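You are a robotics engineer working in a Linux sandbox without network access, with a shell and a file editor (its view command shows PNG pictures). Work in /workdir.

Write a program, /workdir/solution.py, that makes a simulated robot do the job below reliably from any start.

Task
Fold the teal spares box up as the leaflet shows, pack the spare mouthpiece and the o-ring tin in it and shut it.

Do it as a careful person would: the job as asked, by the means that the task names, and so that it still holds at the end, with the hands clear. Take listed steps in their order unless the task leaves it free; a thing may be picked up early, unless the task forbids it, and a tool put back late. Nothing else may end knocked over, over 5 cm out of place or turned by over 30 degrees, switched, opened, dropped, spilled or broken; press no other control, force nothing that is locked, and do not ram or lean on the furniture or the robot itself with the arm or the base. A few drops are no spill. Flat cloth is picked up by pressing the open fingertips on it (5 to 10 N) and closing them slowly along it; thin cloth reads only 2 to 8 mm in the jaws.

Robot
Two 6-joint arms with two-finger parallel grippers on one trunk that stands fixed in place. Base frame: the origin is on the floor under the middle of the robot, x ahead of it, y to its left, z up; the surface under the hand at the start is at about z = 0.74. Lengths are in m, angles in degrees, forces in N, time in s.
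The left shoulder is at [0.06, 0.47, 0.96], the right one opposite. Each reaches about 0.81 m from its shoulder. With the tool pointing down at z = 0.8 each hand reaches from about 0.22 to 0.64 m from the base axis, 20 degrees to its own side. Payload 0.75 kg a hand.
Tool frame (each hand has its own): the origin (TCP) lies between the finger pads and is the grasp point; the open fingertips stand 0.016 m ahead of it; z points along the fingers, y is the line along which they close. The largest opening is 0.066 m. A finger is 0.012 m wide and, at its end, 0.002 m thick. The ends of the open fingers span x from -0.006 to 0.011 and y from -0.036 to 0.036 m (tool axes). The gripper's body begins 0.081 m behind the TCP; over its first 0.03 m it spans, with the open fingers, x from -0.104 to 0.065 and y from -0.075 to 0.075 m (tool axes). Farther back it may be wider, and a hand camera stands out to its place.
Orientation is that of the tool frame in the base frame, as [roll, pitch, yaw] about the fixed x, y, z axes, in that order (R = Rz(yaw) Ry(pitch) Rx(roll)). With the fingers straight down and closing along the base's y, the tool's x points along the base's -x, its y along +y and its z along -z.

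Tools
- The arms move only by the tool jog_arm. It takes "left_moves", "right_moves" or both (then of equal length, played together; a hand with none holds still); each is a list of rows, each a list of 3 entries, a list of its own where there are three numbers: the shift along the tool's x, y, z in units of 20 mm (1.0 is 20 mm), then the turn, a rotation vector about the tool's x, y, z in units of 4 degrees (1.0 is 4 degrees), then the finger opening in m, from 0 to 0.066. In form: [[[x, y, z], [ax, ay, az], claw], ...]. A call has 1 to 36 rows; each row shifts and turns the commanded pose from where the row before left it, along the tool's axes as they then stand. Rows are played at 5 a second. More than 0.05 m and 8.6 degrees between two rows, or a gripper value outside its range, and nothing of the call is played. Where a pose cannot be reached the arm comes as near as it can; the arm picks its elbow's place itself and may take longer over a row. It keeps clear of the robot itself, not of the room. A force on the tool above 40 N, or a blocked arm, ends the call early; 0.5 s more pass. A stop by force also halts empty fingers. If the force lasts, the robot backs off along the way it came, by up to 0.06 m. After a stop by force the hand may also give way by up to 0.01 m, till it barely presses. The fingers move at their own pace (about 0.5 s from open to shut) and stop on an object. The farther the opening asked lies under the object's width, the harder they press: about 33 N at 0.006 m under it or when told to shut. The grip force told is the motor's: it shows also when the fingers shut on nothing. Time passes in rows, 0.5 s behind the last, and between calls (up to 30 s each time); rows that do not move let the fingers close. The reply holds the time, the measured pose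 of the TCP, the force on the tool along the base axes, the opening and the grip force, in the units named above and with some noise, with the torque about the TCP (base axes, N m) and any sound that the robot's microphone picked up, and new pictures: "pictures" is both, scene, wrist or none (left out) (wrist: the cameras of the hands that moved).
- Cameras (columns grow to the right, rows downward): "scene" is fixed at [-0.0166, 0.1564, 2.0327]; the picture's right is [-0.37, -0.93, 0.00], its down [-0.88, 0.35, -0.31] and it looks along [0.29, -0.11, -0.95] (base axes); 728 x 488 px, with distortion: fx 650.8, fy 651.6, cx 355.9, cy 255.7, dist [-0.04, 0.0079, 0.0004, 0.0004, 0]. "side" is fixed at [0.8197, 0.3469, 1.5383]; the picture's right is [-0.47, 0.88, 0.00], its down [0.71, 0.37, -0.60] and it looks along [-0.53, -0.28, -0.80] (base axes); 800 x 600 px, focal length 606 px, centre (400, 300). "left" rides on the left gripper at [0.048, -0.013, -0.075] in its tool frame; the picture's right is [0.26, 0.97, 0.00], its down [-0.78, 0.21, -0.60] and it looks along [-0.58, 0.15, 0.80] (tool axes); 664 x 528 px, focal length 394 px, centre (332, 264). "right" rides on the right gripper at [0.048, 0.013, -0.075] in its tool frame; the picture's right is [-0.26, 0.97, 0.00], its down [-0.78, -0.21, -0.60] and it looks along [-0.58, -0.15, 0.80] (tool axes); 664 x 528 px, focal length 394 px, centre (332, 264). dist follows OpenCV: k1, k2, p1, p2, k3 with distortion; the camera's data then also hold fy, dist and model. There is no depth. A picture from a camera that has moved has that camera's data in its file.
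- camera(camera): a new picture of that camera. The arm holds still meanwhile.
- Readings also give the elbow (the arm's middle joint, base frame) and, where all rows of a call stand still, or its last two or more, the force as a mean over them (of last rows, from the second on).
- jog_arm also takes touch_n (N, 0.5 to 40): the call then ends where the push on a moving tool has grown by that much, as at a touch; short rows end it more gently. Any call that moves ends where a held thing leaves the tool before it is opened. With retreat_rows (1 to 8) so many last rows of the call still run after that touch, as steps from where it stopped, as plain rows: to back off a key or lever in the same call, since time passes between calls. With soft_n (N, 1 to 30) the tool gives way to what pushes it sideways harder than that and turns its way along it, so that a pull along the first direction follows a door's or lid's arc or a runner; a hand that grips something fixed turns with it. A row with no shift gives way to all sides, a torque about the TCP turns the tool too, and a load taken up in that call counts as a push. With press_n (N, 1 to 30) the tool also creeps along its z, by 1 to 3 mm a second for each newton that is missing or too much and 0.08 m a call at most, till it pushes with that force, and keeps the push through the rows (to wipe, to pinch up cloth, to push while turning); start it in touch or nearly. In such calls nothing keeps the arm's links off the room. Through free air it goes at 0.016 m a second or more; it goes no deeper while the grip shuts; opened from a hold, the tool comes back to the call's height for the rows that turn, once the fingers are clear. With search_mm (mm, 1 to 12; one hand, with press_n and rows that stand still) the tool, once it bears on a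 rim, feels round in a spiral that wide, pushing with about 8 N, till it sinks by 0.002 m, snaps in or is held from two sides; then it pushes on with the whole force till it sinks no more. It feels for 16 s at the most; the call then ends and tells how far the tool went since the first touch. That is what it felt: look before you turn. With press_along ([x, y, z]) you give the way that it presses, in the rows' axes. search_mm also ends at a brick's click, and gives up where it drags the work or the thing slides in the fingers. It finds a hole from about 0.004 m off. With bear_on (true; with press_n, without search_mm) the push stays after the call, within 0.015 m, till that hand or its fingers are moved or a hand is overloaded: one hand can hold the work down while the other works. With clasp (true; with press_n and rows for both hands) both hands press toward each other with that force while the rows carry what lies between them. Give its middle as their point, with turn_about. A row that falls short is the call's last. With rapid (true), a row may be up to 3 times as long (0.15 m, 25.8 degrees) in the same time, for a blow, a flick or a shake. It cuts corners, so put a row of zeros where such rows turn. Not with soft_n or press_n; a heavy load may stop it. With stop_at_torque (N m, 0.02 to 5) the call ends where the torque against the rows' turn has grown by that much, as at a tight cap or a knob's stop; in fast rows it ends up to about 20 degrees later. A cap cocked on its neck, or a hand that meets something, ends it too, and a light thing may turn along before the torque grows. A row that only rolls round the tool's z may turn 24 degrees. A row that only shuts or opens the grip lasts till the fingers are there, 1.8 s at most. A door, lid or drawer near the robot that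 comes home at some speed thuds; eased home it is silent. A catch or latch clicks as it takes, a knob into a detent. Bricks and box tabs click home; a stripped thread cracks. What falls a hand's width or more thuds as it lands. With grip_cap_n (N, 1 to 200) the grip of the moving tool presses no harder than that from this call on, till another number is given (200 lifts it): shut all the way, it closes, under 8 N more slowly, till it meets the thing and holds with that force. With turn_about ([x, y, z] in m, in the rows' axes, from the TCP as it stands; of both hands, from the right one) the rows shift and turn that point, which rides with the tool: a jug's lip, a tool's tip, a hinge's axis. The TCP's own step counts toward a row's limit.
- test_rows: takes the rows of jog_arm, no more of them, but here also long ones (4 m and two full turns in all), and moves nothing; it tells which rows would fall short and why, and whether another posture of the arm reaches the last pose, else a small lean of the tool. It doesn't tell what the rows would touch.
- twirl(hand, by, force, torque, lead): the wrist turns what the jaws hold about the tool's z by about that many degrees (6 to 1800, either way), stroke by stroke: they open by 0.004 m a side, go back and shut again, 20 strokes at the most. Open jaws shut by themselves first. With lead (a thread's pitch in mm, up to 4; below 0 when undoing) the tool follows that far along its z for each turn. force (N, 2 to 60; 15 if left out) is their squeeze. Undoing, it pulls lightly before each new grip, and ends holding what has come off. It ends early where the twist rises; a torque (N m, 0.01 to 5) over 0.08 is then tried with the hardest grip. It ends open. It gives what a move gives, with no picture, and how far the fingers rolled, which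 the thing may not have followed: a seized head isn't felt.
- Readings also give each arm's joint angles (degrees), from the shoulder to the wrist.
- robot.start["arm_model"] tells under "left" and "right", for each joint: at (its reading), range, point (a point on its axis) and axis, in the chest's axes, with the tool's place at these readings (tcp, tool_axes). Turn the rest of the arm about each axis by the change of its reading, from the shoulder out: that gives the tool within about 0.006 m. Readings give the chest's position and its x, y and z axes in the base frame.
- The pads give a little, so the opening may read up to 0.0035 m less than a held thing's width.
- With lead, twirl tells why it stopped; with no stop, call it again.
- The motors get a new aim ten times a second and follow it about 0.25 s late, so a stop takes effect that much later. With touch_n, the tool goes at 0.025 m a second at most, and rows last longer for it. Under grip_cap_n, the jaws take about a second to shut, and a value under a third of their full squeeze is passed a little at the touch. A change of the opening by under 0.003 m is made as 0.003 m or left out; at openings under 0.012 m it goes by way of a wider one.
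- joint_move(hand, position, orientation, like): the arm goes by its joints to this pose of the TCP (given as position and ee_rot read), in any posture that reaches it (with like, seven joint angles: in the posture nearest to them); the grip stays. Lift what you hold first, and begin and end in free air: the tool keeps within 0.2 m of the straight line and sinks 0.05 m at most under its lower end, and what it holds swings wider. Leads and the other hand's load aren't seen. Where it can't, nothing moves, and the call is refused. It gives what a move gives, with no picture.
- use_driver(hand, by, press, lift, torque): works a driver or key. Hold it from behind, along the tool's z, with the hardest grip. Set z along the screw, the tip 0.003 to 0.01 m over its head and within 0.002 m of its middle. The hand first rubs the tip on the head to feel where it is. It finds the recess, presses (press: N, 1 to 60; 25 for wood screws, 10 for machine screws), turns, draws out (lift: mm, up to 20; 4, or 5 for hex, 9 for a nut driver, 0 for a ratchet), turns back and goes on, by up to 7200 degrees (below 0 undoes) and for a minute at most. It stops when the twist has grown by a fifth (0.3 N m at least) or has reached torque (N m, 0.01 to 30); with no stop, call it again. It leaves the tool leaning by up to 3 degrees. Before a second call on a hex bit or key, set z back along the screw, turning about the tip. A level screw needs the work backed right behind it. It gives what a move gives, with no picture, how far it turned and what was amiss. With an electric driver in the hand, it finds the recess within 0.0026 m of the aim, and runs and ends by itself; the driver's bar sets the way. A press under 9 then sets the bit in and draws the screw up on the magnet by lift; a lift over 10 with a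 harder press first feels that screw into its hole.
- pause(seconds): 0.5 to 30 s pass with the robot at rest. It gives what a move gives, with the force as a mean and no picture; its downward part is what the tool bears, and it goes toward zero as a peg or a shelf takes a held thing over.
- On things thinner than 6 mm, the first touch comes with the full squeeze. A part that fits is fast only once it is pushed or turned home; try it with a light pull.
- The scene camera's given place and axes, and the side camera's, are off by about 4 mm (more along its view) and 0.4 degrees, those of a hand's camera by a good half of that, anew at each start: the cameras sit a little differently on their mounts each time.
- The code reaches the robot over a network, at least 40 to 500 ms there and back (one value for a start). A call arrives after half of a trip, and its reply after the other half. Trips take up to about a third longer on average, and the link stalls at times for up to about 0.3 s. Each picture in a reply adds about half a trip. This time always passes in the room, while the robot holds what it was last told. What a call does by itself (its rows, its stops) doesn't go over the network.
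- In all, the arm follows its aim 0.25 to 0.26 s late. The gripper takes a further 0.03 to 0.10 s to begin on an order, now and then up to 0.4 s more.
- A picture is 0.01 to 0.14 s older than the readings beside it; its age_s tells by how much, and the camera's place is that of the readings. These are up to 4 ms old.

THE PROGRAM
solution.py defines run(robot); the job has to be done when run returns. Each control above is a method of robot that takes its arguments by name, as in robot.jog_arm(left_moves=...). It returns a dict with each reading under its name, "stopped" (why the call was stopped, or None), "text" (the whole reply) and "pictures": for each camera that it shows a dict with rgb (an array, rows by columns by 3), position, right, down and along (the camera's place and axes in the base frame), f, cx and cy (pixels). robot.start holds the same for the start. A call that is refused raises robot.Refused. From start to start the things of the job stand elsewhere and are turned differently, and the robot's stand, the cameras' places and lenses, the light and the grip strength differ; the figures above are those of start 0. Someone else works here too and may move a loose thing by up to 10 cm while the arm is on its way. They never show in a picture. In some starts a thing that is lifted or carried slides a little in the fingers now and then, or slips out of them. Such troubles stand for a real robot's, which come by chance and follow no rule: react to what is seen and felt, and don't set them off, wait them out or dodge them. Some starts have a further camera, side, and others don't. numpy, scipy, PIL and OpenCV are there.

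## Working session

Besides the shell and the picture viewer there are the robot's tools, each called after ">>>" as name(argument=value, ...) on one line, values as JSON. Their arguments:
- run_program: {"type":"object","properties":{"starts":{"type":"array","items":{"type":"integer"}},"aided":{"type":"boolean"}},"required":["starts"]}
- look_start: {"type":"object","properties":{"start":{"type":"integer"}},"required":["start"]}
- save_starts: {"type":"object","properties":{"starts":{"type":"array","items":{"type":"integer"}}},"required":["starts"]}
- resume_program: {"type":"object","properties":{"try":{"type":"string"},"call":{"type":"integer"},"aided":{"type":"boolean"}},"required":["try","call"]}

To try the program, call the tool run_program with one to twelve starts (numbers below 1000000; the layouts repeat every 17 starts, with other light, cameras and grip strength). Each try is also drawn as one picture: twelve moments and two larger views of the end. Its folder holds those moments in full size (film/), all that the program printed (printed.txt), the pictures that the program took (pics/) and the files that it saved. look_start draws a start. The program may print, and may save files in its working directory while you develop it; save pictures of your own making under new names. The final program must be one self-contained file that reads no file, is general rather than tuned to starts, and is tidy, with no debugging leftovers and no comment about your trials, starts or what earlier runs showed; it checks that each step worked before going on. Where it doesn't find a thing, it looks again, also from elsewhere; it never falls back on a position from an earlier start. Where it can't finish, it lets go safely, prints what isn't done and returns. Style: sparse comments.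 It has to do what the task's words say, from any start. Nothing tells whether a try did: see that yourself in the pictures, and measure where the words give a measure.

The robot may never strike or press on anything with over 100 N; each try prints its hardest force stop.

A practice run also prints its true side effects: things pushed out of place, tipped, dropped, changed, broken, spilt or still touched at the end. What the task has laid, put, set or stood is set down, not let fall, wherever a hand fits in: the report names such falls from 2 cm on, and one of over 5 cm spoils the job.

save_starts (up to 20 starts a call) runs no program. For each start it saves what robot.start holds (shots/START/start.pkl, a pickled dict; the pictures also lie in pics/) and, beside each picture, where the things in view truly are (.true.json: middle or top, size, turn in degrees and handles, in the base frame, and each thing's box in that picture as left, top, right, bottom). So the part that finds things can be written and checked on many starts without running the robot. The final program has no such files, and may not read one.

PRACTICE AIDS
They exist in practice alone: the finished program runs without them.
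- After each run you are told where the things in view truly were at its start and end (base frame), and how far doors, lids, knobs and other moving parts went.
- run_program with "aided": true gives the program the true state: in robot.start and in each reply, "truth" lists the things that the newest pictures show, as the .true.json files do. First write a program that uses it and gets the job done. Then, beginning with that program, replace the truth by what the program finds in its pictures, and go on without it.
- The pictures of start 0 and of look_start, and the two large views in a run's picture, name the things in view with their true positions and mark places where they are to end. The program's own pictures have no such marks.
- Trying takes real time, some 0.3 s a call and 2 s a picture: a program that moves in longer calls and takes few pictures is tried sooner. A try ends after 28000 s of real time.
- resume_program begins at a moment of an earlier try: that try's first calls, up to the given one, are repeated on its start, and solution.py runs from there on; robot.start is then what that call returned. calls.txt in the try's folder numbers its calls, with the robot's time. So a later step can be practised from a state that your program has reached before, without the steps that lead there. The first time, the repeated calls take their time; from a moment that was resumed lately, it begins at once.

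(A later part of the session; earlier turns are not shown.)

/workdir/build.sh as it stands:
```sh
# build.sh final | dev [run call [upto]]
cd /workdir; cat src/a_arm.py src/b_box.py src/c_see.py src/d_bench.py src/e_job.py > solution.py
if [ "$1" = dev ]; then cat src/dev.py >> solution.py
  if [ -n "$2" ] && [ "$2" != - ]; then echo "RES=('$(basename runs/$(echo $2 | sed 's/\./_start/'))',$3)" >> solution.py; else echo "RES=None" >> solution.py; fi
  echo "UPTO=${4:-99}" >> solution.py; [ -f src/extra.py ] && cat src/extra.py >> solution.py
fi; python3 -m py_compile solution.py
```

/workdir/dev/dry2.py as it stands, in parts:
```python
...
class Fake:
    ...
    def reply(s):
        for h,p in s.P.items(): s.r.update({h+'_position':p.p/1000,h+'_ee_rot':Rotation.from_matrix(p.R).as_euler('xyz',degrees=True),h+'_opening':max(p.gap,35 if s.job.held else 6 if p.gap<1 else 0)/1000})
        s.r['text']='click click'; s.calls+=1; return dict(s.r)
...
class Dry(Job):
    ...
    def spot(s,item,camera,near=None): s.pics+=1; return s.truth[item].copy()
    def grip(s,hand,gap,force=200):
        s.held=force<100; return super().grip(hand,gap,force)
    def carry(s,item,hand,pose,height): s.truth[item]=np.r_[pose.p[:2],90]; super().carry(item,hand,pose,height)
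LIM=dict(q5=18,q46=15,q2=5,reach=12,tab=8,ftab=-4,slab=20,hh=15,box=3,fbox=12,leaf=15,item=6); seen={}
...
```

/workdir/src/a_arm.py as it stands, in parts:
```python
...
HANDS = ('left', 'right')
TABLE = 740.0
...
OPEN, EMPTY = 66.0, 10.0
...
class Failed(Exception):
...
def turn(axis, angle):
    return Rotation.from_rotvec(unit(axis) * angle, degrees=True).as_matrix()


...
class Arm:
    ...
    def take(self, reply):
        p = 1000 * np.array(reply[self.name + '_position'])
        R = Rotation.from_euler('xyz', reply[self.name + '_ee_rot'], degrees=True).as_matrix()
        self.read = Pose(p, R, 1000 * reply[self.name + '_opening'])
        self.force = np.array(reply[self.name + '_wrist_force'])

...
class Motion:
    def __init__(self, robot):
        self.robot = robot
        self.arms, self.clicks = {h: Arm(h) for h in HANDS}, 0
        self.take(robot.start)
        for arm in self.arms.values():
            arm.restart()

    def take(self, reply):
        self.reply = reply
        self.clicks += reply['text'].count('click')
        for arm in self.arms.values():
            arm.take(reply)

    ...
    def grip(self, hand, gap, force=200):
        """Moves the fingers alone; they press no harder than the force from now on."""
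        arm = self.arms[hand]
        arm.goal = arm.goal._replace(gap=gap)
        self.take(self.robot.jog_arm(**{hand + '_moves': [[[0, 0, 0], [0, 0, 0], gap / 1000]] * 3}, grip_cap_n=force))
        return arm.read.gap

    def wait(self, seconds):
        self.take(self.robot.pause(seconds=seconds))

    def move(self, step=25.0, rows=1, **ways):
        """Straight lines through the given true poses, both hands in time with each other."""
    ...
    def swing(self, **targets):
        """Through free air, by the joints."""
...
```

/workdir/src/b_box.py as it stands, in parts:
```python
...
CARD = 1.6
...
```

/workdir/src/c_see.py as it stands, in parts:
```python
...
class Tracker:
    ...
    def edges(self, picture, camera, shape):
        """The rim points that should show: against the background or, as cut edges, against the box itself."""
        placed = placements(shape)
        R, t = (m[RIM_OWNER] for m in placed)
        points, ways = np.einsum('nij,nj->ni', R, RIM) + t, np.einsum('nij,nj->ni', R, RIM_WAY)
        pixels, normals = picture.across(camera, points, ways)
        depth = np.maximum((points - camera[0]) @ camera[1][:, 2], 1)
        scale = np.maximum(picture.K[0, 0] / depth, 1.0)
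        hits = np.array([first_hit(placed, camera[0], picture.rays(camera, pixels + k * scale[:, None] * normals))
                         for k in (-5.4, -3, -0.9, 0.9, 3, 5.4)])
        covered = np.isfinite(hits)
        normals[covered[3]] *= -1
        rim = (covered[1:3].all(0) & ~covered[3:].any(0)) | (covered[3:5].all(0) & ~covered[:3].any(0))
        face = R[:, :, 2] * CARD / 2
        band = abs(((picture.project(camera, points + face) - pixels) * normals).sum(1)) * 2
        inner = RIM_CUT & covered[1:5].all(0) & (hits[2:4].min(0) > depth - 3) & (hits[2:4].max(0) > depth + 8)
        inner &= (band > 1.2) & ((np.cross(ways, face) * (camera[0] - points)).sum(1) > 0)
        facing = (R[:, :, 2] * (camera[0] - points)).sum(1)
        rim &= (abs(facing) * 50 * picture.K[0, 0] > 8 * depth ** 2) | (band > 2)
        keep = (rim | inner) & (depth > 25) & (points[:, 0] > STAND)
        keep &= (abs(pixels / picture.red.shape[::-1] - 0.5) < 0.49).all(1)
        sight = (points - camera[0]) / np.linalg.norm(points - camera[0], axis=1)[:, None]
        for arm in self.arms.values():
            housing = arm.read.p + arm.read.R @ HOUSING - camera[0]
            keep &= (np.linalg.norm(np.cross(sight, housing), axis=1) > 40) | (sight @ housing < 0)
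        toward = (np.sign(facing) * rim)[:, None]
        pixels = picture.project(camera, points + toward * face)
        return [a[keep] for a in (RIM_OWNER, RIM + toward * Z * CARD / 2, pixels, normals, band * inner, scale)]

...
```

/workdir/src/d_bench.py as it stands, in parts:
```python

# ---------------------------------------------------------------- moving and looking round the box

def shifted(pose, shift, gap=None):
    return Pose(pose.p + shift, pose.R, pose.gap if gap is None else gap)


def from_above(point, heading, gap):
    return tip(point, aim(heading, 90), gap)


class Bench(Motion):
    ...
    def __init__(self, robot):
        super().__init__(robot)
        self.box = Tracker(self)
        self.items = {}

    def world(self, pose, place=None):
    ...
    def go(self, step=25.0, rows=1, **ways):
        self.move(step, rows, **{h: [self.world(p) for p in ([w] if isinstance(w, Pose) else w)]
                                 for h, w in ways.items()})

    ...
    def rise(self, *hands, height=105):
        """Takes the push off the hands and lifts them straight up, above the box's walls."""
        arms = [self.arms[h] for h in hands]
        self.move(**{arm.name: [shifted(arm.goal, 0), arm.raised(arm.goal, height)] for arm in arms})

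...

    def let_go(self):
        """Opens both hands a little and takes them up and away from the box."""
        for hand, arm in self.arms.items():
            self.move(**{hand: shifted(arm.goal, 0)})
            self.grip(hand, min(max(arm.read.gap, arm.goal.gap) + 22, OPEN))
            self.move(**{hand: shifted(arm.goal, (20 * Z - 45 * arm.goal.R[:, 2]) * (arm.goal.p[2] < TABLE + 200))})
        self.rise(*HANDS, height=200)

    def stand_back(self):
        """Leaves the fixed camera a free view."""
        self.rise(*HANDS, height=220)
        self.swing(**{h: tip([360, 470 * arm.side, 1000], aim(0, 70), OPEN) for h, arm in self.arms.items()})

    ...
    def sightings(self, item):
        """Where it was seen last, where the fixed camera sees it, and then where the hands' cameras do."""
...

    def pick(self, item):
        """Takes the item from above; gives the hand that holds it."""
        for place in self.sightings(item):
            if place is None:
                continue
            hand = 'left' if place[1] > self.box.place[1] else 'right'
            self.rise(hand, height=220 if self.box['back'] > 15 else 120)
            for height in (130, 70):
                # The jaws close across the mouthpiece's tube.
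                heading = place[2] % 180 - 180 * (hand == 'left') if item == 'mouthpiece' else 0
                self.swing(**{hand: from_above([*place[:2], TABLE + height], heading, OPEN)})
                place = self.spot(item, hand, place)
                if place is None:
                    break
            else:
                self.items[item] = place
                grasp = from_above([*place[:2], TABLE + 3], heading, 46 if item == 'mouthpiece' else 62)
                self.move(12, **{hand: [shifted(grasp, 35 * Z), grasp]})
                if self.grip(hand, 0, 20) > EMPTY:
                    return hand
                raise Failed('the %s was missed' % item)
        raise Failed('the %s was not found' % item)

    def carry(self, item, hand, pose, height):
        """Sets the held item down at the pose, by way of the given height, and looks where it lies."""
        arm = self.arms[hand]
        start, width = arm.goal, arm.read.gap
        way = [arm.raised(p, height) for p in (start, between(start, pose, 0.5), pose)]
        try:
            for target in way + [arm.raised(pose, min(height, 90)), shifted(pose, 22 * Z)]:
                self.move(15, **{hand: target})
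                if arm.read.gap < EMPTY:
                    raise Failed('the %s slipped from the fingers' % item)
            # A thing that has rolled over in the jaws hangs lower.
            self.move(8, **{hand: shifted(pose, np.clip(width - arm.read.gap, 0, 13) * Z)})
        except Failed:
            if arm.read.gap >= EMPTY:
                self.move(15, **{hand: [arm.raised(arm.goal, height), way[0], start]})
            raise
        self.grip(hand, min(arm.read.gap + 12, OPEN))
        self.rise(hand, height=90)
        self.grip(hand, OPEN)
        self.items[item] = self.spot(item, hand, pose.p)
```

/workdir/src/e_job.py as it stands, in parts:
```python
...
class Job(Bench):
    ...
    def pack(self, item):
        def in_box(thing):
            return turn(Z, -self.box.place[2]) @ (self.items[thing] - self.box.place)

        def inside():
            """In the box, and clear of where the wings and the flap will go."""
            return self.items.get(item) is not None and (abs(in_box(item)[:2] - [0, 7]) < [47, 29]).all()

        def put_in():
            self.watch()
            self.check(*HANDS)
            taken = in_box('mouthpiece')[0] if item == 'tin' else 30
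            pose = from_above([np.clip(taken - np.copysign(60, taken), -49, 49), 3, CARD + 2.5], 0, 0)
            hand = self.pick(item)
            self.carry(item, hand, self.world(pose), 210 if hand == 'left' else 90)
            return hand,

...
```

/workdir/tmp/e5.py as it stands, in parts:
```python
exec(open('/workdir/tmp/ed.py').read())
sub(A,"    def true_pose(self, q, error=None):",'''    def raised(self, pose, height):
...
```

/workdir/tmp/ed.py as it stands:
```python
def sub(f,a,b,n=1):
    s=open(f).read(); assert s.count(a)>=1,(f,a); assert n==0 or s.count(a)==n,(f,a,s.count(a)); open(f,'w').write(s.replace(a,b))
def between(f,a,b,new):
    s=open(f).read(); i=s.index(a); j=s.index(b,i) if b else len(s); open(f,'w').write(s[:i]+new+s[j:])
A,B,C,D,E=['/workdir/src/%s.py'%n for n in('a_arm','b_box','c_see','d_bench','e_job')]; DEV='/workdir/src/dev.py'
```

>>> run_program(starts=[1,10,14], aided=true)

```text
start 1: the program ran to its end; ended at 423 s after 243 calls; force stops 0; side effects: none; picture: runs/058_start1/film.png
truly, at the start (base frame, m): teal spares box middle [0.298, 0.014, 0.741], turned 23.0 degrees; spare mouthpiece middle [0.315, 0.303, 0.749], turned 6.0 degrees; teal spares box inside top [0.297, 0.015, 0.742], turned 23.0 degrees; o-ring tin middle [0.345, -0.227, 0.748], turned -112.0 degrees; teal spares box inner wall middle [0.355, -0.119, 0.741], turned to -0.0 degrees (shut 90.0, open 0.0); teal spares box wall top middle [0.344, -0.092, 0.741], turned to -0.0 degrees (shut 90.0, open 0.0); teal spares box front wall middle [0.332, -0.065, 0.741], turned to -0.0 degrees (shut 90.0, open 0.0); teal spares box right back ear middle [0.362, 0.136, 0.741], turned to 0.0 degrees (shut 90.0, open 0.0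); teal spares box right lid wing middle [0.318, 0.212, 0.741], turned to 0.0 degrees (shut 90.0, open 0.0); teal spares box back wall middle [0.263, 0.094, 0.741], turned to -0.0 degrees (shut 90.0, open 0.0); teal spares box lid middle [0.23, 0.17, 0.741], turned to -0.0 degrees (shut 90.0, open 0.0); teal spares box left front ear middle [0.233, -0.108, 0.741], turned to -0.0 degrees (shut 90.0, open 0.0); teal spares box right front ear middle [0.431, -0.022, 0.741], turned to -0.0 degrees (shut 90.0, open 0.0); teal spares box right side middle [0.397, 0.057, 0.741], turned to -0.0 degrees (shut 90.0, open 0.0); teal spares box lid flap middle [0.199, 0.243, 0.741], turned to -0.0 degrees (shut 90.0, open 0.0); teal spares box left side middle [0.198, -0.028, 0.741], turned to -0.0 degrees (shut 90.0, open 0.0)
truly, at the end (base frame, m): teal spares box middle [0.298, 0.014, 0.741], turned 23.0 degrees; spare mouthpiece middle [0.289, 0.272, 0.749], turned 5.0 degrees; teal spares box inside top [0.297, 0.015, 0.742], turned 23.0 degrees; o-ring tin middle [0.345, -0.227, 0.748], turned -112.0 degrees; teal spares box right lid wing middle [0.318, 0.212, 0.741], turned to 0.0 degrees (shut 90.0, open 0.0); teal spares box lid flap middle [0.199, 0.243, 0.741], turned to -0.0 degrees (shut 90.0, open 0.0); teal spares box inner wall middle [0.355, -0.119, 0.741], turned to -0.0 degrees (shut 90.0, open 0.0); teal spares box lid middle [0.23, 0.17, 0.741], turned to -0.0 degrees (shut 90.0, open 0.0); teal spares box wall top middle [0.344, -0.092, 0.741], turned to -0.0 degrees (shut 90.0, open 0.0); teal spares box front wall middle [0.332, -0.065, 0.741], turned to -0.0 degrees (shut 90.0, open 0.0); teal spares box right back ear middle [0.362, 0.136, 0.741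], turned to 0.0 degrees (shut 90.0, open 0.0); teal spares box right front ear middle [0.431, -0.022, 0.741], turned to -0.0 degrees (shut 90.0, open 0.0); teal spares box left front ear middle [0.233, -0.108, 0.741], turned to -0.0 degrees (shut 90.0, open 0.0); teal spares box back wall middle [0.263, 0.094, 0.741], turned to -0.0 degrees (shut 90.0, open 0.0); teal spares box left lid wing middle [0.139, 0.134, 0.741], turned to 0.0 degrees (shut 90.0, open 0.0); teal spares box right side middle [0.397, 0.057, 0.741], turned to -0.0 degrees (shut 90.0, open 0.0)
truly, parts that move: teal spares box inner wall turns from 90 (shut) to 0 (open) degrees: -0 at the start, -0 to -0 on the way, -0 at the end; teal spares box wall top turns from 90 (shut) to 0 (open) degrees: -0 at the start, -0 to -0 on the way, -0 at the end; teal spares box front wall turns from 90 (shut) to 0 (open) degrees: -0 at the start, -0 to -0 on the way, -0 at the end; teal spares box right back ear turns from 90 (shut) to 0 (open) degrees: 0 at the start, 0 to 0 on the way, 0 at the end; teal spares box right lid wing turns from 90 (shut) to 0 (open) degrees: 0 at the start, 0 to 0 on the way, 0 at the end; teal spares box back wall turns from 90 (shut) to 0 (open) degrees: -0 at the start, -0 to -0 on the way, -0 at the end; teal spares box lid turns from 90 (shut) to 0 (open) degrees: -0 at the start, -0 to -0 on the way, -0 at the end; teal spares box left front ear turns from 90 (shut) to 0 (open) degrees: -0 at the start, -0 to -0 on the way, -0 at the end
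9 3 5 dz0.1 F1>2 [30 30 30] 60/0 60/0 0/0
9 3 20 dz0.4 F1>2 [28 28 28] 61/1 60/1 0/0
9 6 5 dz0.1 F1>2 [29 29 29] 62/0 61/0 0/0
9 1 5 dz0.1 F1>5 [29 29 29] 61/0 57/5 0/0
9 6 20 dz-0.7 F1>1 [28 28 28] 61/0 61/0 0/0
0 3 5 dz-0.8 F1>3 [43 43 43] 60/0 61/0 0/0
9 3 5 dz0.4 F2>3 [29 29 29] 60/1 61/1 0/0
9 3 20 dz-0.8 F1>0 [28 28 28] 61/0 62/0 0/0
0 3 20 dz-0.1 F1>2 [42 42 42] 62/1 61/1 0/0
9 6 5 dz0.1 F2>2 [29 29 29] 62/0 61/0 0/0
9 1 20 dz2.2 F2>1 [28 28 28] 59/0 60/0 0/0
9 3 5 dz0.0 F2>2 [29 29 29] 60/0 61/0 0/0
The box is folded, packed and shut.
retries: [] calls 243 pics 95 real 500s cpu 7s 06:22:46

start 10: the program ran to its end; ended at 434 s after 243 calls; force stops 0; side effects: none; picture: runs/058_start10/film.png
truly, at the start (base frame, m): teal spares box middle [0.425, -0.092, 0.741], turned -12.0 degrees; spare mouthpiece middle [0.459, 0.229, 0.749], turned -25.0 degrees; teal spares box inside top [0.425, -0.091, 0.742], turned -12.0 degrees; o-ring tin middle [0.49, -0.318, 0.748], turned -66.0 degrees; teal spares box left lid wing middle [0.367, 0.098, 0.741], turned to 0.0 degrees (shut 90.0, open 0.0); teal spares box wall top middle [0.4, -0.205, 0.741], turned to -0.0 degrees (shut 90.0, open 0.0); teal spares box inner wall middle [0.394, -0.234, 0.741], turned to -0.0 degrees (shut 90.0, open 0.0); teal spares box front wall middle [0.406, -0.177, 0.741], turned to -0.0 degrees (shut 90.0, open 0.0); teal spares box left back ear middle [0.338, 0.015, 0.741], turned to 0.0 degrees (shut 90.0, open 0.0); teal spares box left front ear middle [0.301, -0.154, 0.741], turned to -0.0 degrees (shut 90.0, open 0.0); teal spares box lid middle [0.461, 0.074, 0.741], turned to -0.0 degrees (shut 90.0, open 0.0); teal spares box lid flap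 middle [0.478, 0.151, 0.741], turned to -0.0 degrees (shut 90.0, open 0.0); teal spares box back wall middle [0.443, -0.007, 0.741], turned to -0.0 degrees (shut 90.0, open 0.0); teal spares box left side middle [0.319, -0.069, 0.741], turned to -0.0 degrees (shut 90.0, open 0.0); teal spares box right front ear middle [0.512, -0.2, 0.741], turned to -0.0 degrees (shut 90.0, open 0.0); teal spares box right side middle [0.531, -0.115, 0.741], turned to -0.0 degrees (shut 90.0, open 0.0)
truly, at the end (base frame, m): teal spares box middle [0.425, -0.092, 0.741], turned -12.0 degrees; spare mouthpiece middle [0.463, 0.216, 0.749], turned -22.0 degrees; teal spares box inside top [0.425, -0.091, 0.742], turned -12.0 degrees; o-ring tin middle [0.49, -0.318, 0.748], turned -66.0 degrees; teal spares box lid flap middle [0.478, 0.151, 0.741], turned to -0.0 degrees (shut 90.0, open 0.0); teal spares box inner wall middle [0.394, -0.234, 0.741], turned to -0.0 degrees (shut 90.0, open 0.0); teal spares box wall top middle [0.4, -0.205, 0.741], turned to -0.0 degrees (shut 90.0, open 0.0); teal spares box front wall middle [0.406, -0.177, 0.741], turned to -0.0 degrees (shut 90.0, open 0.0); teal spares box lid middle [0.461, 0.074, 0.741], turned to -0.0 degrees (shut 90.0, open 0.0); teal spares box left lid wing middle [0.367, 0.098, 0.741], turned to 0.0 degrees (shut 90.0, open 0.0); teal spares box right front ear middle [0.512, -0.2, 0.741], turned to -0.0 degrees (shut 90.0, open 0.0); teal spares box left front ear middle [0.301, -0.154, 0.741], turned to -0.0 degrees (shut 90.0, open 0.0); teal spares box right lid wing middle [0.557, 0.056, 0.741], turned to 0.0 degrees (shut 90.0, open 0.0); teal spares box right side middle [0.531, -0.115, 0.741], turned to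 -0.0 degrees (shut 90.0, open 0.0); teal spares box left side middle [0.319, -0.069, 0.741], turned to -0.0 degrees (shut 90.0, open 0.0); teal spares box back wall middle [0.443, -0.007, 0.741], turned to -0.0 degrees (shut 90.0, open 0.0)
truly, parts that move: teal spares box left lid wing turns from 90 (shut) to 0 (open) degrees: 0 at the start, 0 to 0 on the way, 0 at the end; teal spares box wall top turns from 90 (shut) to 0 (open) degrees: -0 at the start, -0 to -0 on the way, -0 at the end; teal spares box inner wall turns from 90 (shut) to 0 (open) degrees: -0 at the start, -0 to -0 on the way, -0 at the end; teal spares box front wall turns from 90 (shut) to 0 (open) degrees: -0 at the start, -0 to -0 on the way, -0 at the end; teal spares box left back ear turns from 90 (shut) to 0 (open) degrees: 0 at the start, 0 to 0 on the way, 0 at the end; teal spares box left front ear turns from 90 (shut) to 0 (open) degrees: -0 at the start, -0 to -0 on the way, -0 at the end; teal spares box lid turns from 90 (shut) to 0 (open) degrees: -0 at the start, -0 to -0 on the way, -0 at the end; teal spares box lid flap turns from 90 (shut) to 0 (open) degrees: -0 at the start, -0 to -0 on the way, -0 at the end
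9 3 5 dz-0.4 F1>2 [29 29 29] 63/0 63/1 0/0
9 3 20 dz-1.0 F2>2 [28 28 28] 63/0 63/0 0/0
9 6 5 dz-1.1 F1>2 [29 29 29] 63/0 62/0 0/0
9 1 5 dz-0.2 F2>2 [29 29 29] 61/0 62/0 0/0
9 6 20 dz-0.5 F1>4 [28 28 28] 63/0 63/0 0/0
0 3 5 dz0.7 F2>6 [43 43 43] 60/0 61/0 0/0
9 3 5 dz-0.2 F1>2 [29 29 29] 62/0 63/0 0/0
9 3 20 dz0.7 F1>5 [28 28 28] 61/0 61/0 0/0
0 3 20 dz0.5 F1>7 [42 42 42] 61/0 62/0 0/0
9 6 5 dz0.3 F2>3 [29 29 29] 61/0 63/0 0/0
9 1 20 dz-0.1 F1>3 [28 28 28] 62/0 62/0 0/0
9 3 5 dz0.2 F1>3 [29 29 29] 62/0 63/1 0/0
The box is folded, packed and shut.
retries: [] calls 243 pics 95 real 496s cpu 7s 06:22:47

start 14: the program ran to its end; ended at 371 s after 244 calls; force stops 0; side effects: parcel mouthpiece was dropped, not set down; spare mouthpiece was let fall 9 cm into its place; picture: runs/058_start14/film.png
truly, at the start (base frame, m): teal spares box middle [0.396, -0.089, 0.741], turned 9.0 degrees; spare mouthpiece middle [0.394, 0.242, 0.749], turned 2.0 degrees; teal spares box inside top [0.396, -0.088, 0.742], turned 9.0 degrees; o-ring tin middle [0.451, -0.318, 0.748], turned -84.0 degrees; teal spares box front wall middle [0.409, -0.175, 0.741], turned to -0.0 degrees (shut 90.0, open 0.0); teal spares box wall top middle [0.413, -0.204, 0.741], turned to -0.0 degrees (shut 90.0, open 0.0); teal spares box left front ear middle [0.302, -0.19, 0.741], turned to -0.0 degrees (shut 90.0, open 0.0); teal spares box inner wall middle [0.417, -0.232, 0.741], turned to -0.0 degrees (shut 90.0, open 0.0); teal spares box left side middle [0.289, -0.105, 0.741], turned to -0.0 degrees (shut 90.0, open 0.0); teal spares box left lid wing middle [0.274, 0.068, 0.741], turned to 0.0 degrees (shut 90.0, open 0.0); teal spares box left back ear middle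 [0.276, -0.02, 0.741], turned to 0.0 degrees (shut 90.0, open 0.0); teal spares box lid middle [0.37, 0.079, 0.741], turned to -0.0 degrees (shut 90.0, open 0.0); teal spares box right front ear middle [0.515, -0.158, 0.741], turned to -0.0 degrees (shut 90.0, open 0.0); teal spares box lid flap middle [0.359, 0.157, 0.741], turned to -0.0 degrees (shut 90.0, open 0.0); teal spares box back wall middle [0.383, -0.003, 0.741], turned to -0.0 degrees (shut 90.0, open 0.0); teal spares box right side middle [0.503, -0.073, 0.741], turned to -0.0 degrees (shut 90.0, open 0.0)
truly, at the end (base frame, m): teal spares box middle [0.396, -0.09, 0.741], turned 9.0 degrees; spare mouthpiece middle [0.363, 0.204, 0.749], turned 84.0 degrees; teal spares box inside top [0.396, -0.089, 0.742], turned 9.0 degrees; o-ring tin middle [0.451, -0.318, 0.748], turned -84.0 degrees; teal spares box lid flap middle [0.357, 0.155, 0.741], turned to -0.0 degrees (shut 90.0, open 0.0); teal spares box inner wall middle [0.418, -0.234, 0.741], turned to -0.0 degrees (shut 90.0, open 0.0); teal spares box wall top middle [0.414, -0.205, 0.741], turned to -0.0 degrees (shut 90.0, open 0.0); teal spares box lid middle [0.369, 0.077, 0.741], turned to 0.0 degrees (shut 90.0, open 0.0); teal spares box front wall middle [0.409, -0.176, 0.741], turned to 0.0 degrees (shut 90.0, open 0.0); teal spares box right lid wing middle [0.465, 0.095, 0.741], turned to 0.0 degrees (shut 90.0, open 0.0); teal spares box right front ear middle [0.516, -0.159, 0.741], turned to -0.0 degrees (shut 90.0, open 0.0); teal spares box left lid wing middle [0.273, 0.065, 0.741], turned to 0.0 degrees (shut 90.0, open 0.0); teal spares box left front ear middle [0.303, -0.193, 0.741], turned to 0.0 degrees (shut 90.0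, open 0.0); teal spares box back wall middle [0.382, -0.005, 0.741], turned to 0.0 degrees (shut 90.0, open 0.0); teal spares box right side middle [0.503, -0.074, 0.741], turned to -0.0 degrees (shut 90.0, open 0.0); teal spares box left side middle [0.289, -0.107, 0.741], turned to 0.0 degrees (shut 90.0, open 0.0)
truly, parts that move: teal spares box front wall turns from 90 (shut) to 0 (open) degrees: -0 at the start, -0 to -0 on the way, 0 at the end; teal spares box wall top turns from 90 (shut) to 0 (open) degrees: -0 at the start, -0 to -0 on the way, -0 at the end; teal spares box left front ear turns from 90 (shut) to 0 (open) degrees: -0 at the start, -0 to -0 on the way, 0 at the end; teal spares box inner wall turns from 90 (shut) to 0 (open) degrees: -0 at the start, -0 to -0 on the way, -0 at the end; teal spares box left side turns from 90 (shut) to 0 (open) degrees: -0 at the start, -0 to -0 on the way, 0 at the end; teal spares box left lid wing turns from 90 (shut) to 0 (open) degrees: 0 at the start, 0 to 0 on the way, 0 at the end; teal spares box left back ear turns from 90 (shut) to 0 (open) degrees: 0 at the start, 0 to 0 on the way, 0 at the end; teal spares box lid turns from 90 (shut) to 0 (open) degrees: -0 at the start, -0 to -0 on the way, 0 at the end
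9 3 5 dz-1.5 F1>4 [29 29 29] 62/0 61/0 0/0
9 3 20 dz-0.5 F1>-0 [28 28 28] 63/0 61/0 0/0
9 6 5 dz-2.2 F1>2 [29 29 29] 63/1 63/0 0/0
9 1 5 dz-0.3 F1>5 [41 40 40] 61/0 61/0 0/0
9 6 20 dz-0.2 F1>2 [28 28 28] 61/0 60/1 0/0
0 3 5 dz-0.8 F1>4 [44 44 44] 62/0 61/0 0/0
9 3 5 dz1.4 F0>5 [29 29 29] 60/0 59/0 0/0
9 3 20 dz-0.5 F2>3 [28 28 28] 62/0 61/0 0/0
0 3 20 dz0.1 F2>1 [42 42 42] 61/0 60/0 0/0
9 6 5 dz0.1 F1>2 [29 29 29] 62/0 60/0 0/0
9 1 20 dz0.0 F1>4 [39 39  0] 62/0 0/180 0/180
9 3 5 dz-1.2 F1>5 [29 29 29] 60/180 59/180 0/180
The box is folded, packed and shut.
retries: [] calls 244 pics 95 real 455s cpu 8s 06:22:49
```

```bash
cd /workdir
python3 - <<'E'
exec(open('/workdir/tmp/ed.py').read())
sub(A,"""grip_cap_n=force))
        return arm.read.gap
""","""grip_cap_n=force))
        if self.reply['stopped']:
            self.restart()
            raise Failed(self.reply['stopped'])
        return arm.read.gap
""")
sub(A,"""        self.take(robot.start)
        for arm in self.arms.values():
            arm.restart()
""","""        self.take(robot.start)
        self.restart()

    def restart(self):
        for arm in self.arms.values():
            arm.restart()
""")
sub(A,"""            for arm in self.arms.values():
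                arm.restart()
            if 'left the tool'""","""            self.restart()
            if 'left the tool'""")
between(D,"    def pick(self, item):","    def carry(",'''    def pick(self, item):
        """Takes the item from above; gives the hand that holds it."""
        for place in self.sightings(item):
            if place is None:
                continue
            hand = 'left' if place[1] > self.box.place[1] else 'right'
            self.rise(hand, height=220 if self.box['back'] > 15 else 120)
            for height in (130, 70):
                heading = place[2] % 180 - 180 * (hand == 'left') if item == 'mouthpiece' else 0
                self.swing(**{hand: from_above([*place[:2], TABLE + height], heading, OPEN)})
                place = self.spot(item, hand, place)
                if place is None:
                    break
            else:
                self.items[item] = place
                self.grasp(item, hand, heading)
                return hand
        raise Failed('the %s was not found' % item)

    def grasp(self, item, hand, heading):
        """The mouthpiece is taken across its tube; on the wider flange it would roll out of the jaws."""
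        place = self.items[item]
        offsets, gap = ((12, 16), 54) if item == 'mouthpiece' else ((0,), 62)
        for offset in offsets:
            shift = offset * turn(Z, place[2]) @ X
            pose = from_above(np.r_[place[:2], TABLE + 3.5] + shift, heading, gap)
            self.move(12, **{hand: [shifted(self.arms[hand].goal, 0, gap), shifted(pose, 35 * Z), pose]})
            self.off_centre = shift @ pose.R
            if self.grip(hand, 0, 16) < TUBE + 5 or offset == offsets[-1]:
                break
            self.grip(hand, gap)
        if self.arms[hand].read.gap < EMPTY:
            raise Failed('the %s was missed' % item)

''')
sub(D,"        start, width = arm.goal, arm.read.gap\n","        start, width, pose = arm.goal, arm.read.gap, shifted(pose, pose.R @ self.off_centre)\n")
sub(D,"        self.items = {}\n","        self.items, self.off_centre = {}, np.zeros(3)\n")
sub(D,"def shifted(pose","TUBE = 29.0\n\n\ndef shifted(pose")
sub(D,"# ---------------------------------------------------------------- moving and looking round the box\n\nTUBE","# ---------------------------------------------------------------- moving and looking round the box\n\nTUBE")
sub(E,'''            """In the box, and clear of where the wings and the flap will go."""
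            return self.items.get(item) is not None and (abs(in_box(item)[:2] - [0, 7]) < [47, 29]).all()
''','''            """In one half of the box, and clear of where the wings and the flap will go."""
            if self.items.get(item) is None:
                return False
            u, v, _ = in_box(item)
            return 12 < abs(u) < 49 and -23 < v < 38
''')
sub(E,"""            taken = in_box('mouthpiece')[0] if item == 'tin' else 30
            pose = from_above([np.clip(taken - np.copysign(60, taken), -49, 49), 3, CARD + 2.5], 0, 0)
""","""            taken = in_box('mouthpiece')[0] if item == 'tin' else 30
            pose = from_above([-np.copysign(max(58 - abs(taken), 30), taken), 3, CARD + 3], 0, 0)
""")
between(D,"    def let_go(self):","    def stand_back",'''    def let_go(self, tries=3):
        """Opens both hands a little and takes them up and away from the box."""
        try:
            for hand, arm in self.arms.items():
                self.move(**{hand: shifted(arm.goal, 0)})
                self.grip(hand, min(max(arm.read.gap, arm.goal.gap) + 22, OPEN))
                if arm.goal.p[2] < TABLE + 200:
                    self.move(**{hand: shifted(arm.goal, 20 * Z - 45 * arm.goal.R[:, 2])})
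            self.rise(*HANDS, height=200)
        except Failed:
            if tries == 1:
                raise
            self.let_go(tries - 1)

''')
E
rm src/extra.py; sh build.sh dev; python3 dev/dry2.py 0 2>&1 | tail -8
```

```text
   shut.go 436  {'lbox': 0}
   shut.go 437  {'lbox': 0}
   shut.go 438  {'lbox': 0}
   shut.go 440  {'lbox': 0}
   shut.go 441  {'lbox': 1}
   shut.go 442  {'lbox': 2}
   shut.go 445  {'lbox': 2}
   shut.watch 447  {'lfbox': 1}
```

>>> run_program(starts=[0,3,4,5,6,7,8,15,16], aided=true)

```text
start 0: the program ran to its end; ended at 948 s after 497 calls; force stops 0; side effects: none; picture: runs/059_start0/film.png
truly, at the start (base frame, m): teal spares box middle [0.359, -0.031, 0.741], turned -12.0 degrees; spare mouthpiece middle [0.379, 0.291, 0.749], turned 10.0 degrees; teal spares box inside top [0.359, -0.029, 0.742], turned -12.0 degrees; o-ring tin middle [0.393, -0.251, 0.748], turned -88.0 degrees; teal spares box lid middle [0.395, 0.135, 0.741], turned to -0.0 degrees (shut 90.0, open 0.0); teal spares box lid flap middle [0.412, 0.212, 0.741], turned to -0.0 degrees (shut 90.0, open 0.0); teal spares box left lid wing middle [0.301, 0.159, 0.741], turned to 0.0 degrees (shut 90.0, open 0.0); teal spares box back wall middle [0.378, 0.054, 0.741], turned to -0.0 degrees (shut 90.0, open 0.0); teal spares box right lid wing middle [0.491, 0.118, 0.741], turned to 0.0 degrees (shut 90.0, open 0.0); teal spares box inner wall middle [0.328, -0.172, 0.741], turned to -0.0 degrees (shut 90.0, open 0.0); teal spares box wall top middle [0.334, -0.144, 0.741], turned to -0.0 degrees (shut 90.0, open 0.0); teal spares box left back ear middle [0.272, 0.076, 0.741], turned to 0.0 degrees (shut 90.0, open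 0.0); teal spares box front wall middle [0.341, -0.115, 0.741], turned to -0.0 degrees (shut 90.0, open 0.0); teal spares box right front ear middle [0.446, -0.138, 0.741], turned to -0.0 degrees (shut 90.0, open 0.0); teal spares box right back ear middle [0.483, 0.031, 0.741], turned to 0.0 degrees (shut 90.0, open 0.0); teal spares box left front ear middle [0.235, -0.092, 0.741], turned to -0.0 degrees (shut 90.0, open 0.0)
truly, at the end (base frame, m): teal spares box middle [0.354, -0.009, 0.741], turned -1.0 degrees; spare mouthpiece middle [0.326, -0.007, 0.751], turned 90.0 degrees; teal spares box inside top [0.354, -0.008, 0.742], turned -1.0 degrees; o-ring tin middle [0.391, -0.007, 0.75], turned -90.0 degrees; teal spares box wall top middle [0.353, -0.066, 0.795], turned to 90.4 degrees (shut 90.0, open 0.0); teal spares box front wall middle [0.353, -0.069, 0.768], turned to 89.5 degrees (shut 90.0, open 0.0); teal spares box lid flap middle [0.353, -0.06, 0.771], turned to 87.1 degrees (shut 90.0, open 0.0); teal spares box inner wall middle [0.353, -0.063, 0.768], turned to 88.9 degrees (shut 90.0, open 0.0); teal spares box right front ear middle [0.405, -0.067, 0.768], turned to 89.6 degrees (shut 90.0, open 0.0); teal spares box left front ear middle [0.301, -0.065, 0.768], turned to 89.6 degrees (shut 90.0, open 0.0); teal spares box lid middle [0.354, -0.003, 0.794], turned to 92.8 degrees (shut 90.0, open 0.0); teal spares box right lid wing middle [0.432, -0.008, 0.774], turned to 89.6 degrees (shut 90.0, open 0.0); teal spares box right side middle [0.436, -0.011, 0.768], turned to 89.5 degrees (shut 90.0, open 0.0); teal spares box left lid wing middle [0.277, -0.005, 0.774], turned to 90.1 degrees (shut 90.0, open 0.0); teal spares box left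 side middle [0.273, -0.007, 0.768], turned to 89.5 degrees (shut 90.0, open 0.0); teal spares box back wall middle [0.356, 0.052, 0.768], turned to 87.8 degrees (shut 90.0, open 0.0)
truly, parts that move: teal spares box lid turns from 90 (shut) to 0 (open) degrees: -0 at the start, -0.4 to 92.9 on the way, 92.8 at the end; teal spares box lid flap turns from 90 (shut) to 0 (open) degrees: -0 at the start, -16.5 to 122.8 on the way, 87.1 at the end; teal spares box left lid wing turns from 90 (shut) to 0 (open) degrees: 0 at the start, 0 to 152.3 on the way, 90.1 at the end; teal spares box back wall turns from 90 (shut) to 0 (open) degrees: -0 at the start, -1.4 to 90.5 on the way, 87.8 at the end; teal spares box right lid wing turns from 90 (shut) to 0 (open) degrees: 0 at the start, 0 to 151.6 on the way, 89.6 at the end; teal spares box inner wall turns from 90 (shut) to 0 (open) degrees: -0 at the start, -0 to 107.7 on the way, 88.9 at the end; teal spares box wall top turns from 90 (shut) to 0 (open) degrees: -0 at the start, -0.8 to 101.2 on the way, 90.4 at the end; teal spares box left back ear turns from 90 (shut) to 0 (open) degrees: 0 at the start, -27.6 to 150.2 on the way, 89.5 at the end
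The box is folded, packed and shut.
retries: ['slide the blank into reach x2', 'latch the front wall x2'] calls 497 pics 131 real 1402s cpu 68s 06:33:56

start 3: the program ran to its end; ended at 982 s after 504 calls; force stops 0; side effects: none; picture: runs/059_start3/film.png
truly, at the start (base frame, m): teal spares box middle [0.377, -0.002, 0.741], turned 25.0 degrees; spare mouthpiece middle [0.377, 0.295, 0.749], turned -4.0 degrees; teal spares box inside top [0.377, -0.001, 0.742], turned 25.0 degrees; o-ring tin middle [0.372, -0.233, 0.748], turned -104.0 degrees; teal spares box lid middle [0.306, 0.152, 0.741], turned to -0.0 degrees (shut 90.0, open 0.0); teal spares box back wall middle [0.341, 0.077, 0.741], turned to -0.0 degrees (shut 90.0, open 0.0); teal spares box right lid wing middle [0.393, 0.196, 0.741], turned to 0.0 degrees (shut 90.0, open 0.0); teal spares box lid flap middle [0.272, 0.223, 0.741], turned to -0.0 degrees (shut 90.0, open 0.0); teal spares box left lid wing middle [0.216, 0.113, 0.741], turned to 0.0 degrees (shut 90.0, open 0.0); teal spares box right back ear middle [0.439, 0.122, 0.741], turned to 0.0 degrees (shut 90.0, open 0.0); teal spares box left back ear middle [0.243, 0.03, 0.741], turned to 0.0 degrees (shut 90.0, open 0.0); teal spares box left front ear middle [0.317, -0.126, 0.741], turned to -0.0 degrees (shut 90.0, open 0.0); teal spares box right side middle [0.475, 0.044, 0.741], turned to -0.0 degrees (shut 90.0, open 0.0); teal spares box left side middle [0.28, -0.048, 0.741], turned to -0.0 degrees (shut 90.0, open 0.0); teal spares box front wall middle [0.414, -0.081, 0.741], turned to -0.0 degrees (shut 90.0, open 0.0); teal spares box wall top middle [0.427, -0.107, 0.741], turned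 to -0.0 degrees (shut 90.0, open 0.0)
truly, at the end (base frame, m): teal spares box middle [0.346, -0.003, 0.741], turned 0.0 degrees; spare mouthpiece middle [0.316, 0.0, 0.751], turned 90.0 degrees; teal spares box inside top [0.346, -0.002, 0.742], turned 0.0 degrees; o-ring tin middle [0.379, -0.002, 0.75], turned -104.0 degrees; teal spares box wall top middle [0.345, -0.061, 0.795], turned to 90.1 degrees (shut 90.0, open 0.0); teal spares box front wall middle [0.345, -0.063, 0.768], turned to 89.5 degrees (shut 90.0, open 0.0); teal spares box lid flap middle [0.345, -0.054, 0.772], turned to 87.4 degrees (shut 90.0, open 0.0); teal spares box inner wall middle [0.345, -0.058, 0.768], turned to 89.1 degrees (shut 90.0, open 0.0); teal spares box right front ear middle [0.397, -0.061, 0.768], turned to 89.6 degrees (shut 90.0, open 0.0); teal spares box left front ear middle [0.294, -0.06, 0.768], turned to 89.6 degrees (shut 90.0, open 0.0); teal spares box lid middle [0.346, 0.002, 0.795], turned to 92.5 degrees (shut 90.0, open 0.0); teal spares box right lid wing middle [0.423, -0.001, 0.775], turned to 90.0 degrees (shut 90.0, open 0.0); teal spares box right side middle [0.427, -0.004, 0.768], turned to 89.8 degrees (shut 90.0, open 0.0); teal spares box left lid wing middle [0.268, 0.0, 0.775], turned to 88.3 degrees (shut 90.0, open 0.0); teal spares box left side middle [0.265, -0.003, 0.768], turned to 90.2 degrees (shut 90.0, open 0.0); teal spares box back wall middle [0.346, 0.057, 0.768], turned to 87.8 degrees (shut 90.0, open 0.0)
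truly, parts that move: teal spares box lid turns from 90 (shut) to 0 (open) degrees: -0 at the start, -0.4 to 92.8 on the way, 92.5 at the end; teal spares box back wall turns from 90 (shut) to 0 (open) degrees: -0 at the start, -1.7 to 90.5 on the way, 87.8 at the end; teal spares box right lid wing turns from 90 (shut) to 0 (open) degrees: 0 at the start, 0 to 152.2 on the way, 90 at the end; teal spares box lid flap turns from 90 (shut) to 0 (open) degrees: -0 at the start, -14.7 to 125.7 on the way, 87.4 at the end; teal spares box left lid wing turns from 90 (shut) to 0 (open) degrees: 0 at the start, 0 to 148.9 on the way, 88.3 at the end; teal spares box right back ear turns from 90 (shut) to 0 (open) degrees: 0 at the start, -19.4 to 150.1 on the way, 89.5 at the end; teal spares box left back ear turns from 90 (shut) to 0 (open) degrees: 0 at the start, -27.7 to 150.3 on the way, 89.5 at the end; teal spares box left front ear turns from 90 (shut) to 0 (open) degrees: -0 at the start, -27.7 to 149.6 on the way, 89.6 at the end
fold the flap: the box was not recognised
The box is folded, packed and shut.
retries: ['slide the blank into reach x2', 'latch the front wall x2'] calls 504 pics 131 real 1511s cpu 84s 06:33:29

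start 4: the program ran to its end; ended at 962 s after 487 calls; force stops 0; side effects: none; picture: runs/059_start4/film.png
truly, at the start (base frame, m): teal spares box middle [0.404, 0.055, 0.741], turned -15.0 degrees; spare mouthpiece middle [0.45, 0.399, 0.749], turned -6.0 degrees; teal spares box inside top [0.405, 0.057, 0.742], turned -15.0 degrees; o-ring tin middle [0.459, -0.164, 0.748], turned -66.0 degrees; teal spares box left lid wing middle [0.355, 0.247, 0.741], turned to 0.0 degrees (shut 90.0, open 0.0); teal spares box lid flap middle [0.468, 0.295, 0.741], turned to -0.0 degrees (shut 90.0, open 0.0); teal spares box lid middle [0.448, 0.219, 0.741], turned to -0.0 degrees (shut 90.0, open 0.0); teal spares box left back ear middle [0.322, 0.166, 0.741], turned to 0.0 degrees (shut 90.0, open 0.0); teal spares box left front ear middle [0.278, 0.0, 0.741], turned to -0.0 degrees (shut 90.0, open 0.0); teal spares box back wall middle [0.427, 0.139, 0.741], turned to -0.0 degrees (shut 90.0, open 0.0); teal spares box right lid wing middle [0.543, 0.197, 0.741], turned to 0.0 degrees (shut 90.0, open 0.0); teal spares box wall top middle [0.374, -0.057, 0.741], turned to -0.0 degrees (shut 90.0, open 0.0); teal spares box inner wall middle [0.367, -0.085, 0.741], turned to -0.0 degrees (shut 90.0, open 0.0); teal spares box front wall middle [0.382, -0.028, 0.741], turned to -0.0 degrees (shut 90.0, open 0.0); teal spares box left side middle [0.3, 0.083, 0.741], turned to -0.0 degrees (shut 90.0, open 0.0); teal spares box right back ear middle [0.531, 0.111, 0.741], turned to 0.0 degrees (shut 90.0, open 0.0)
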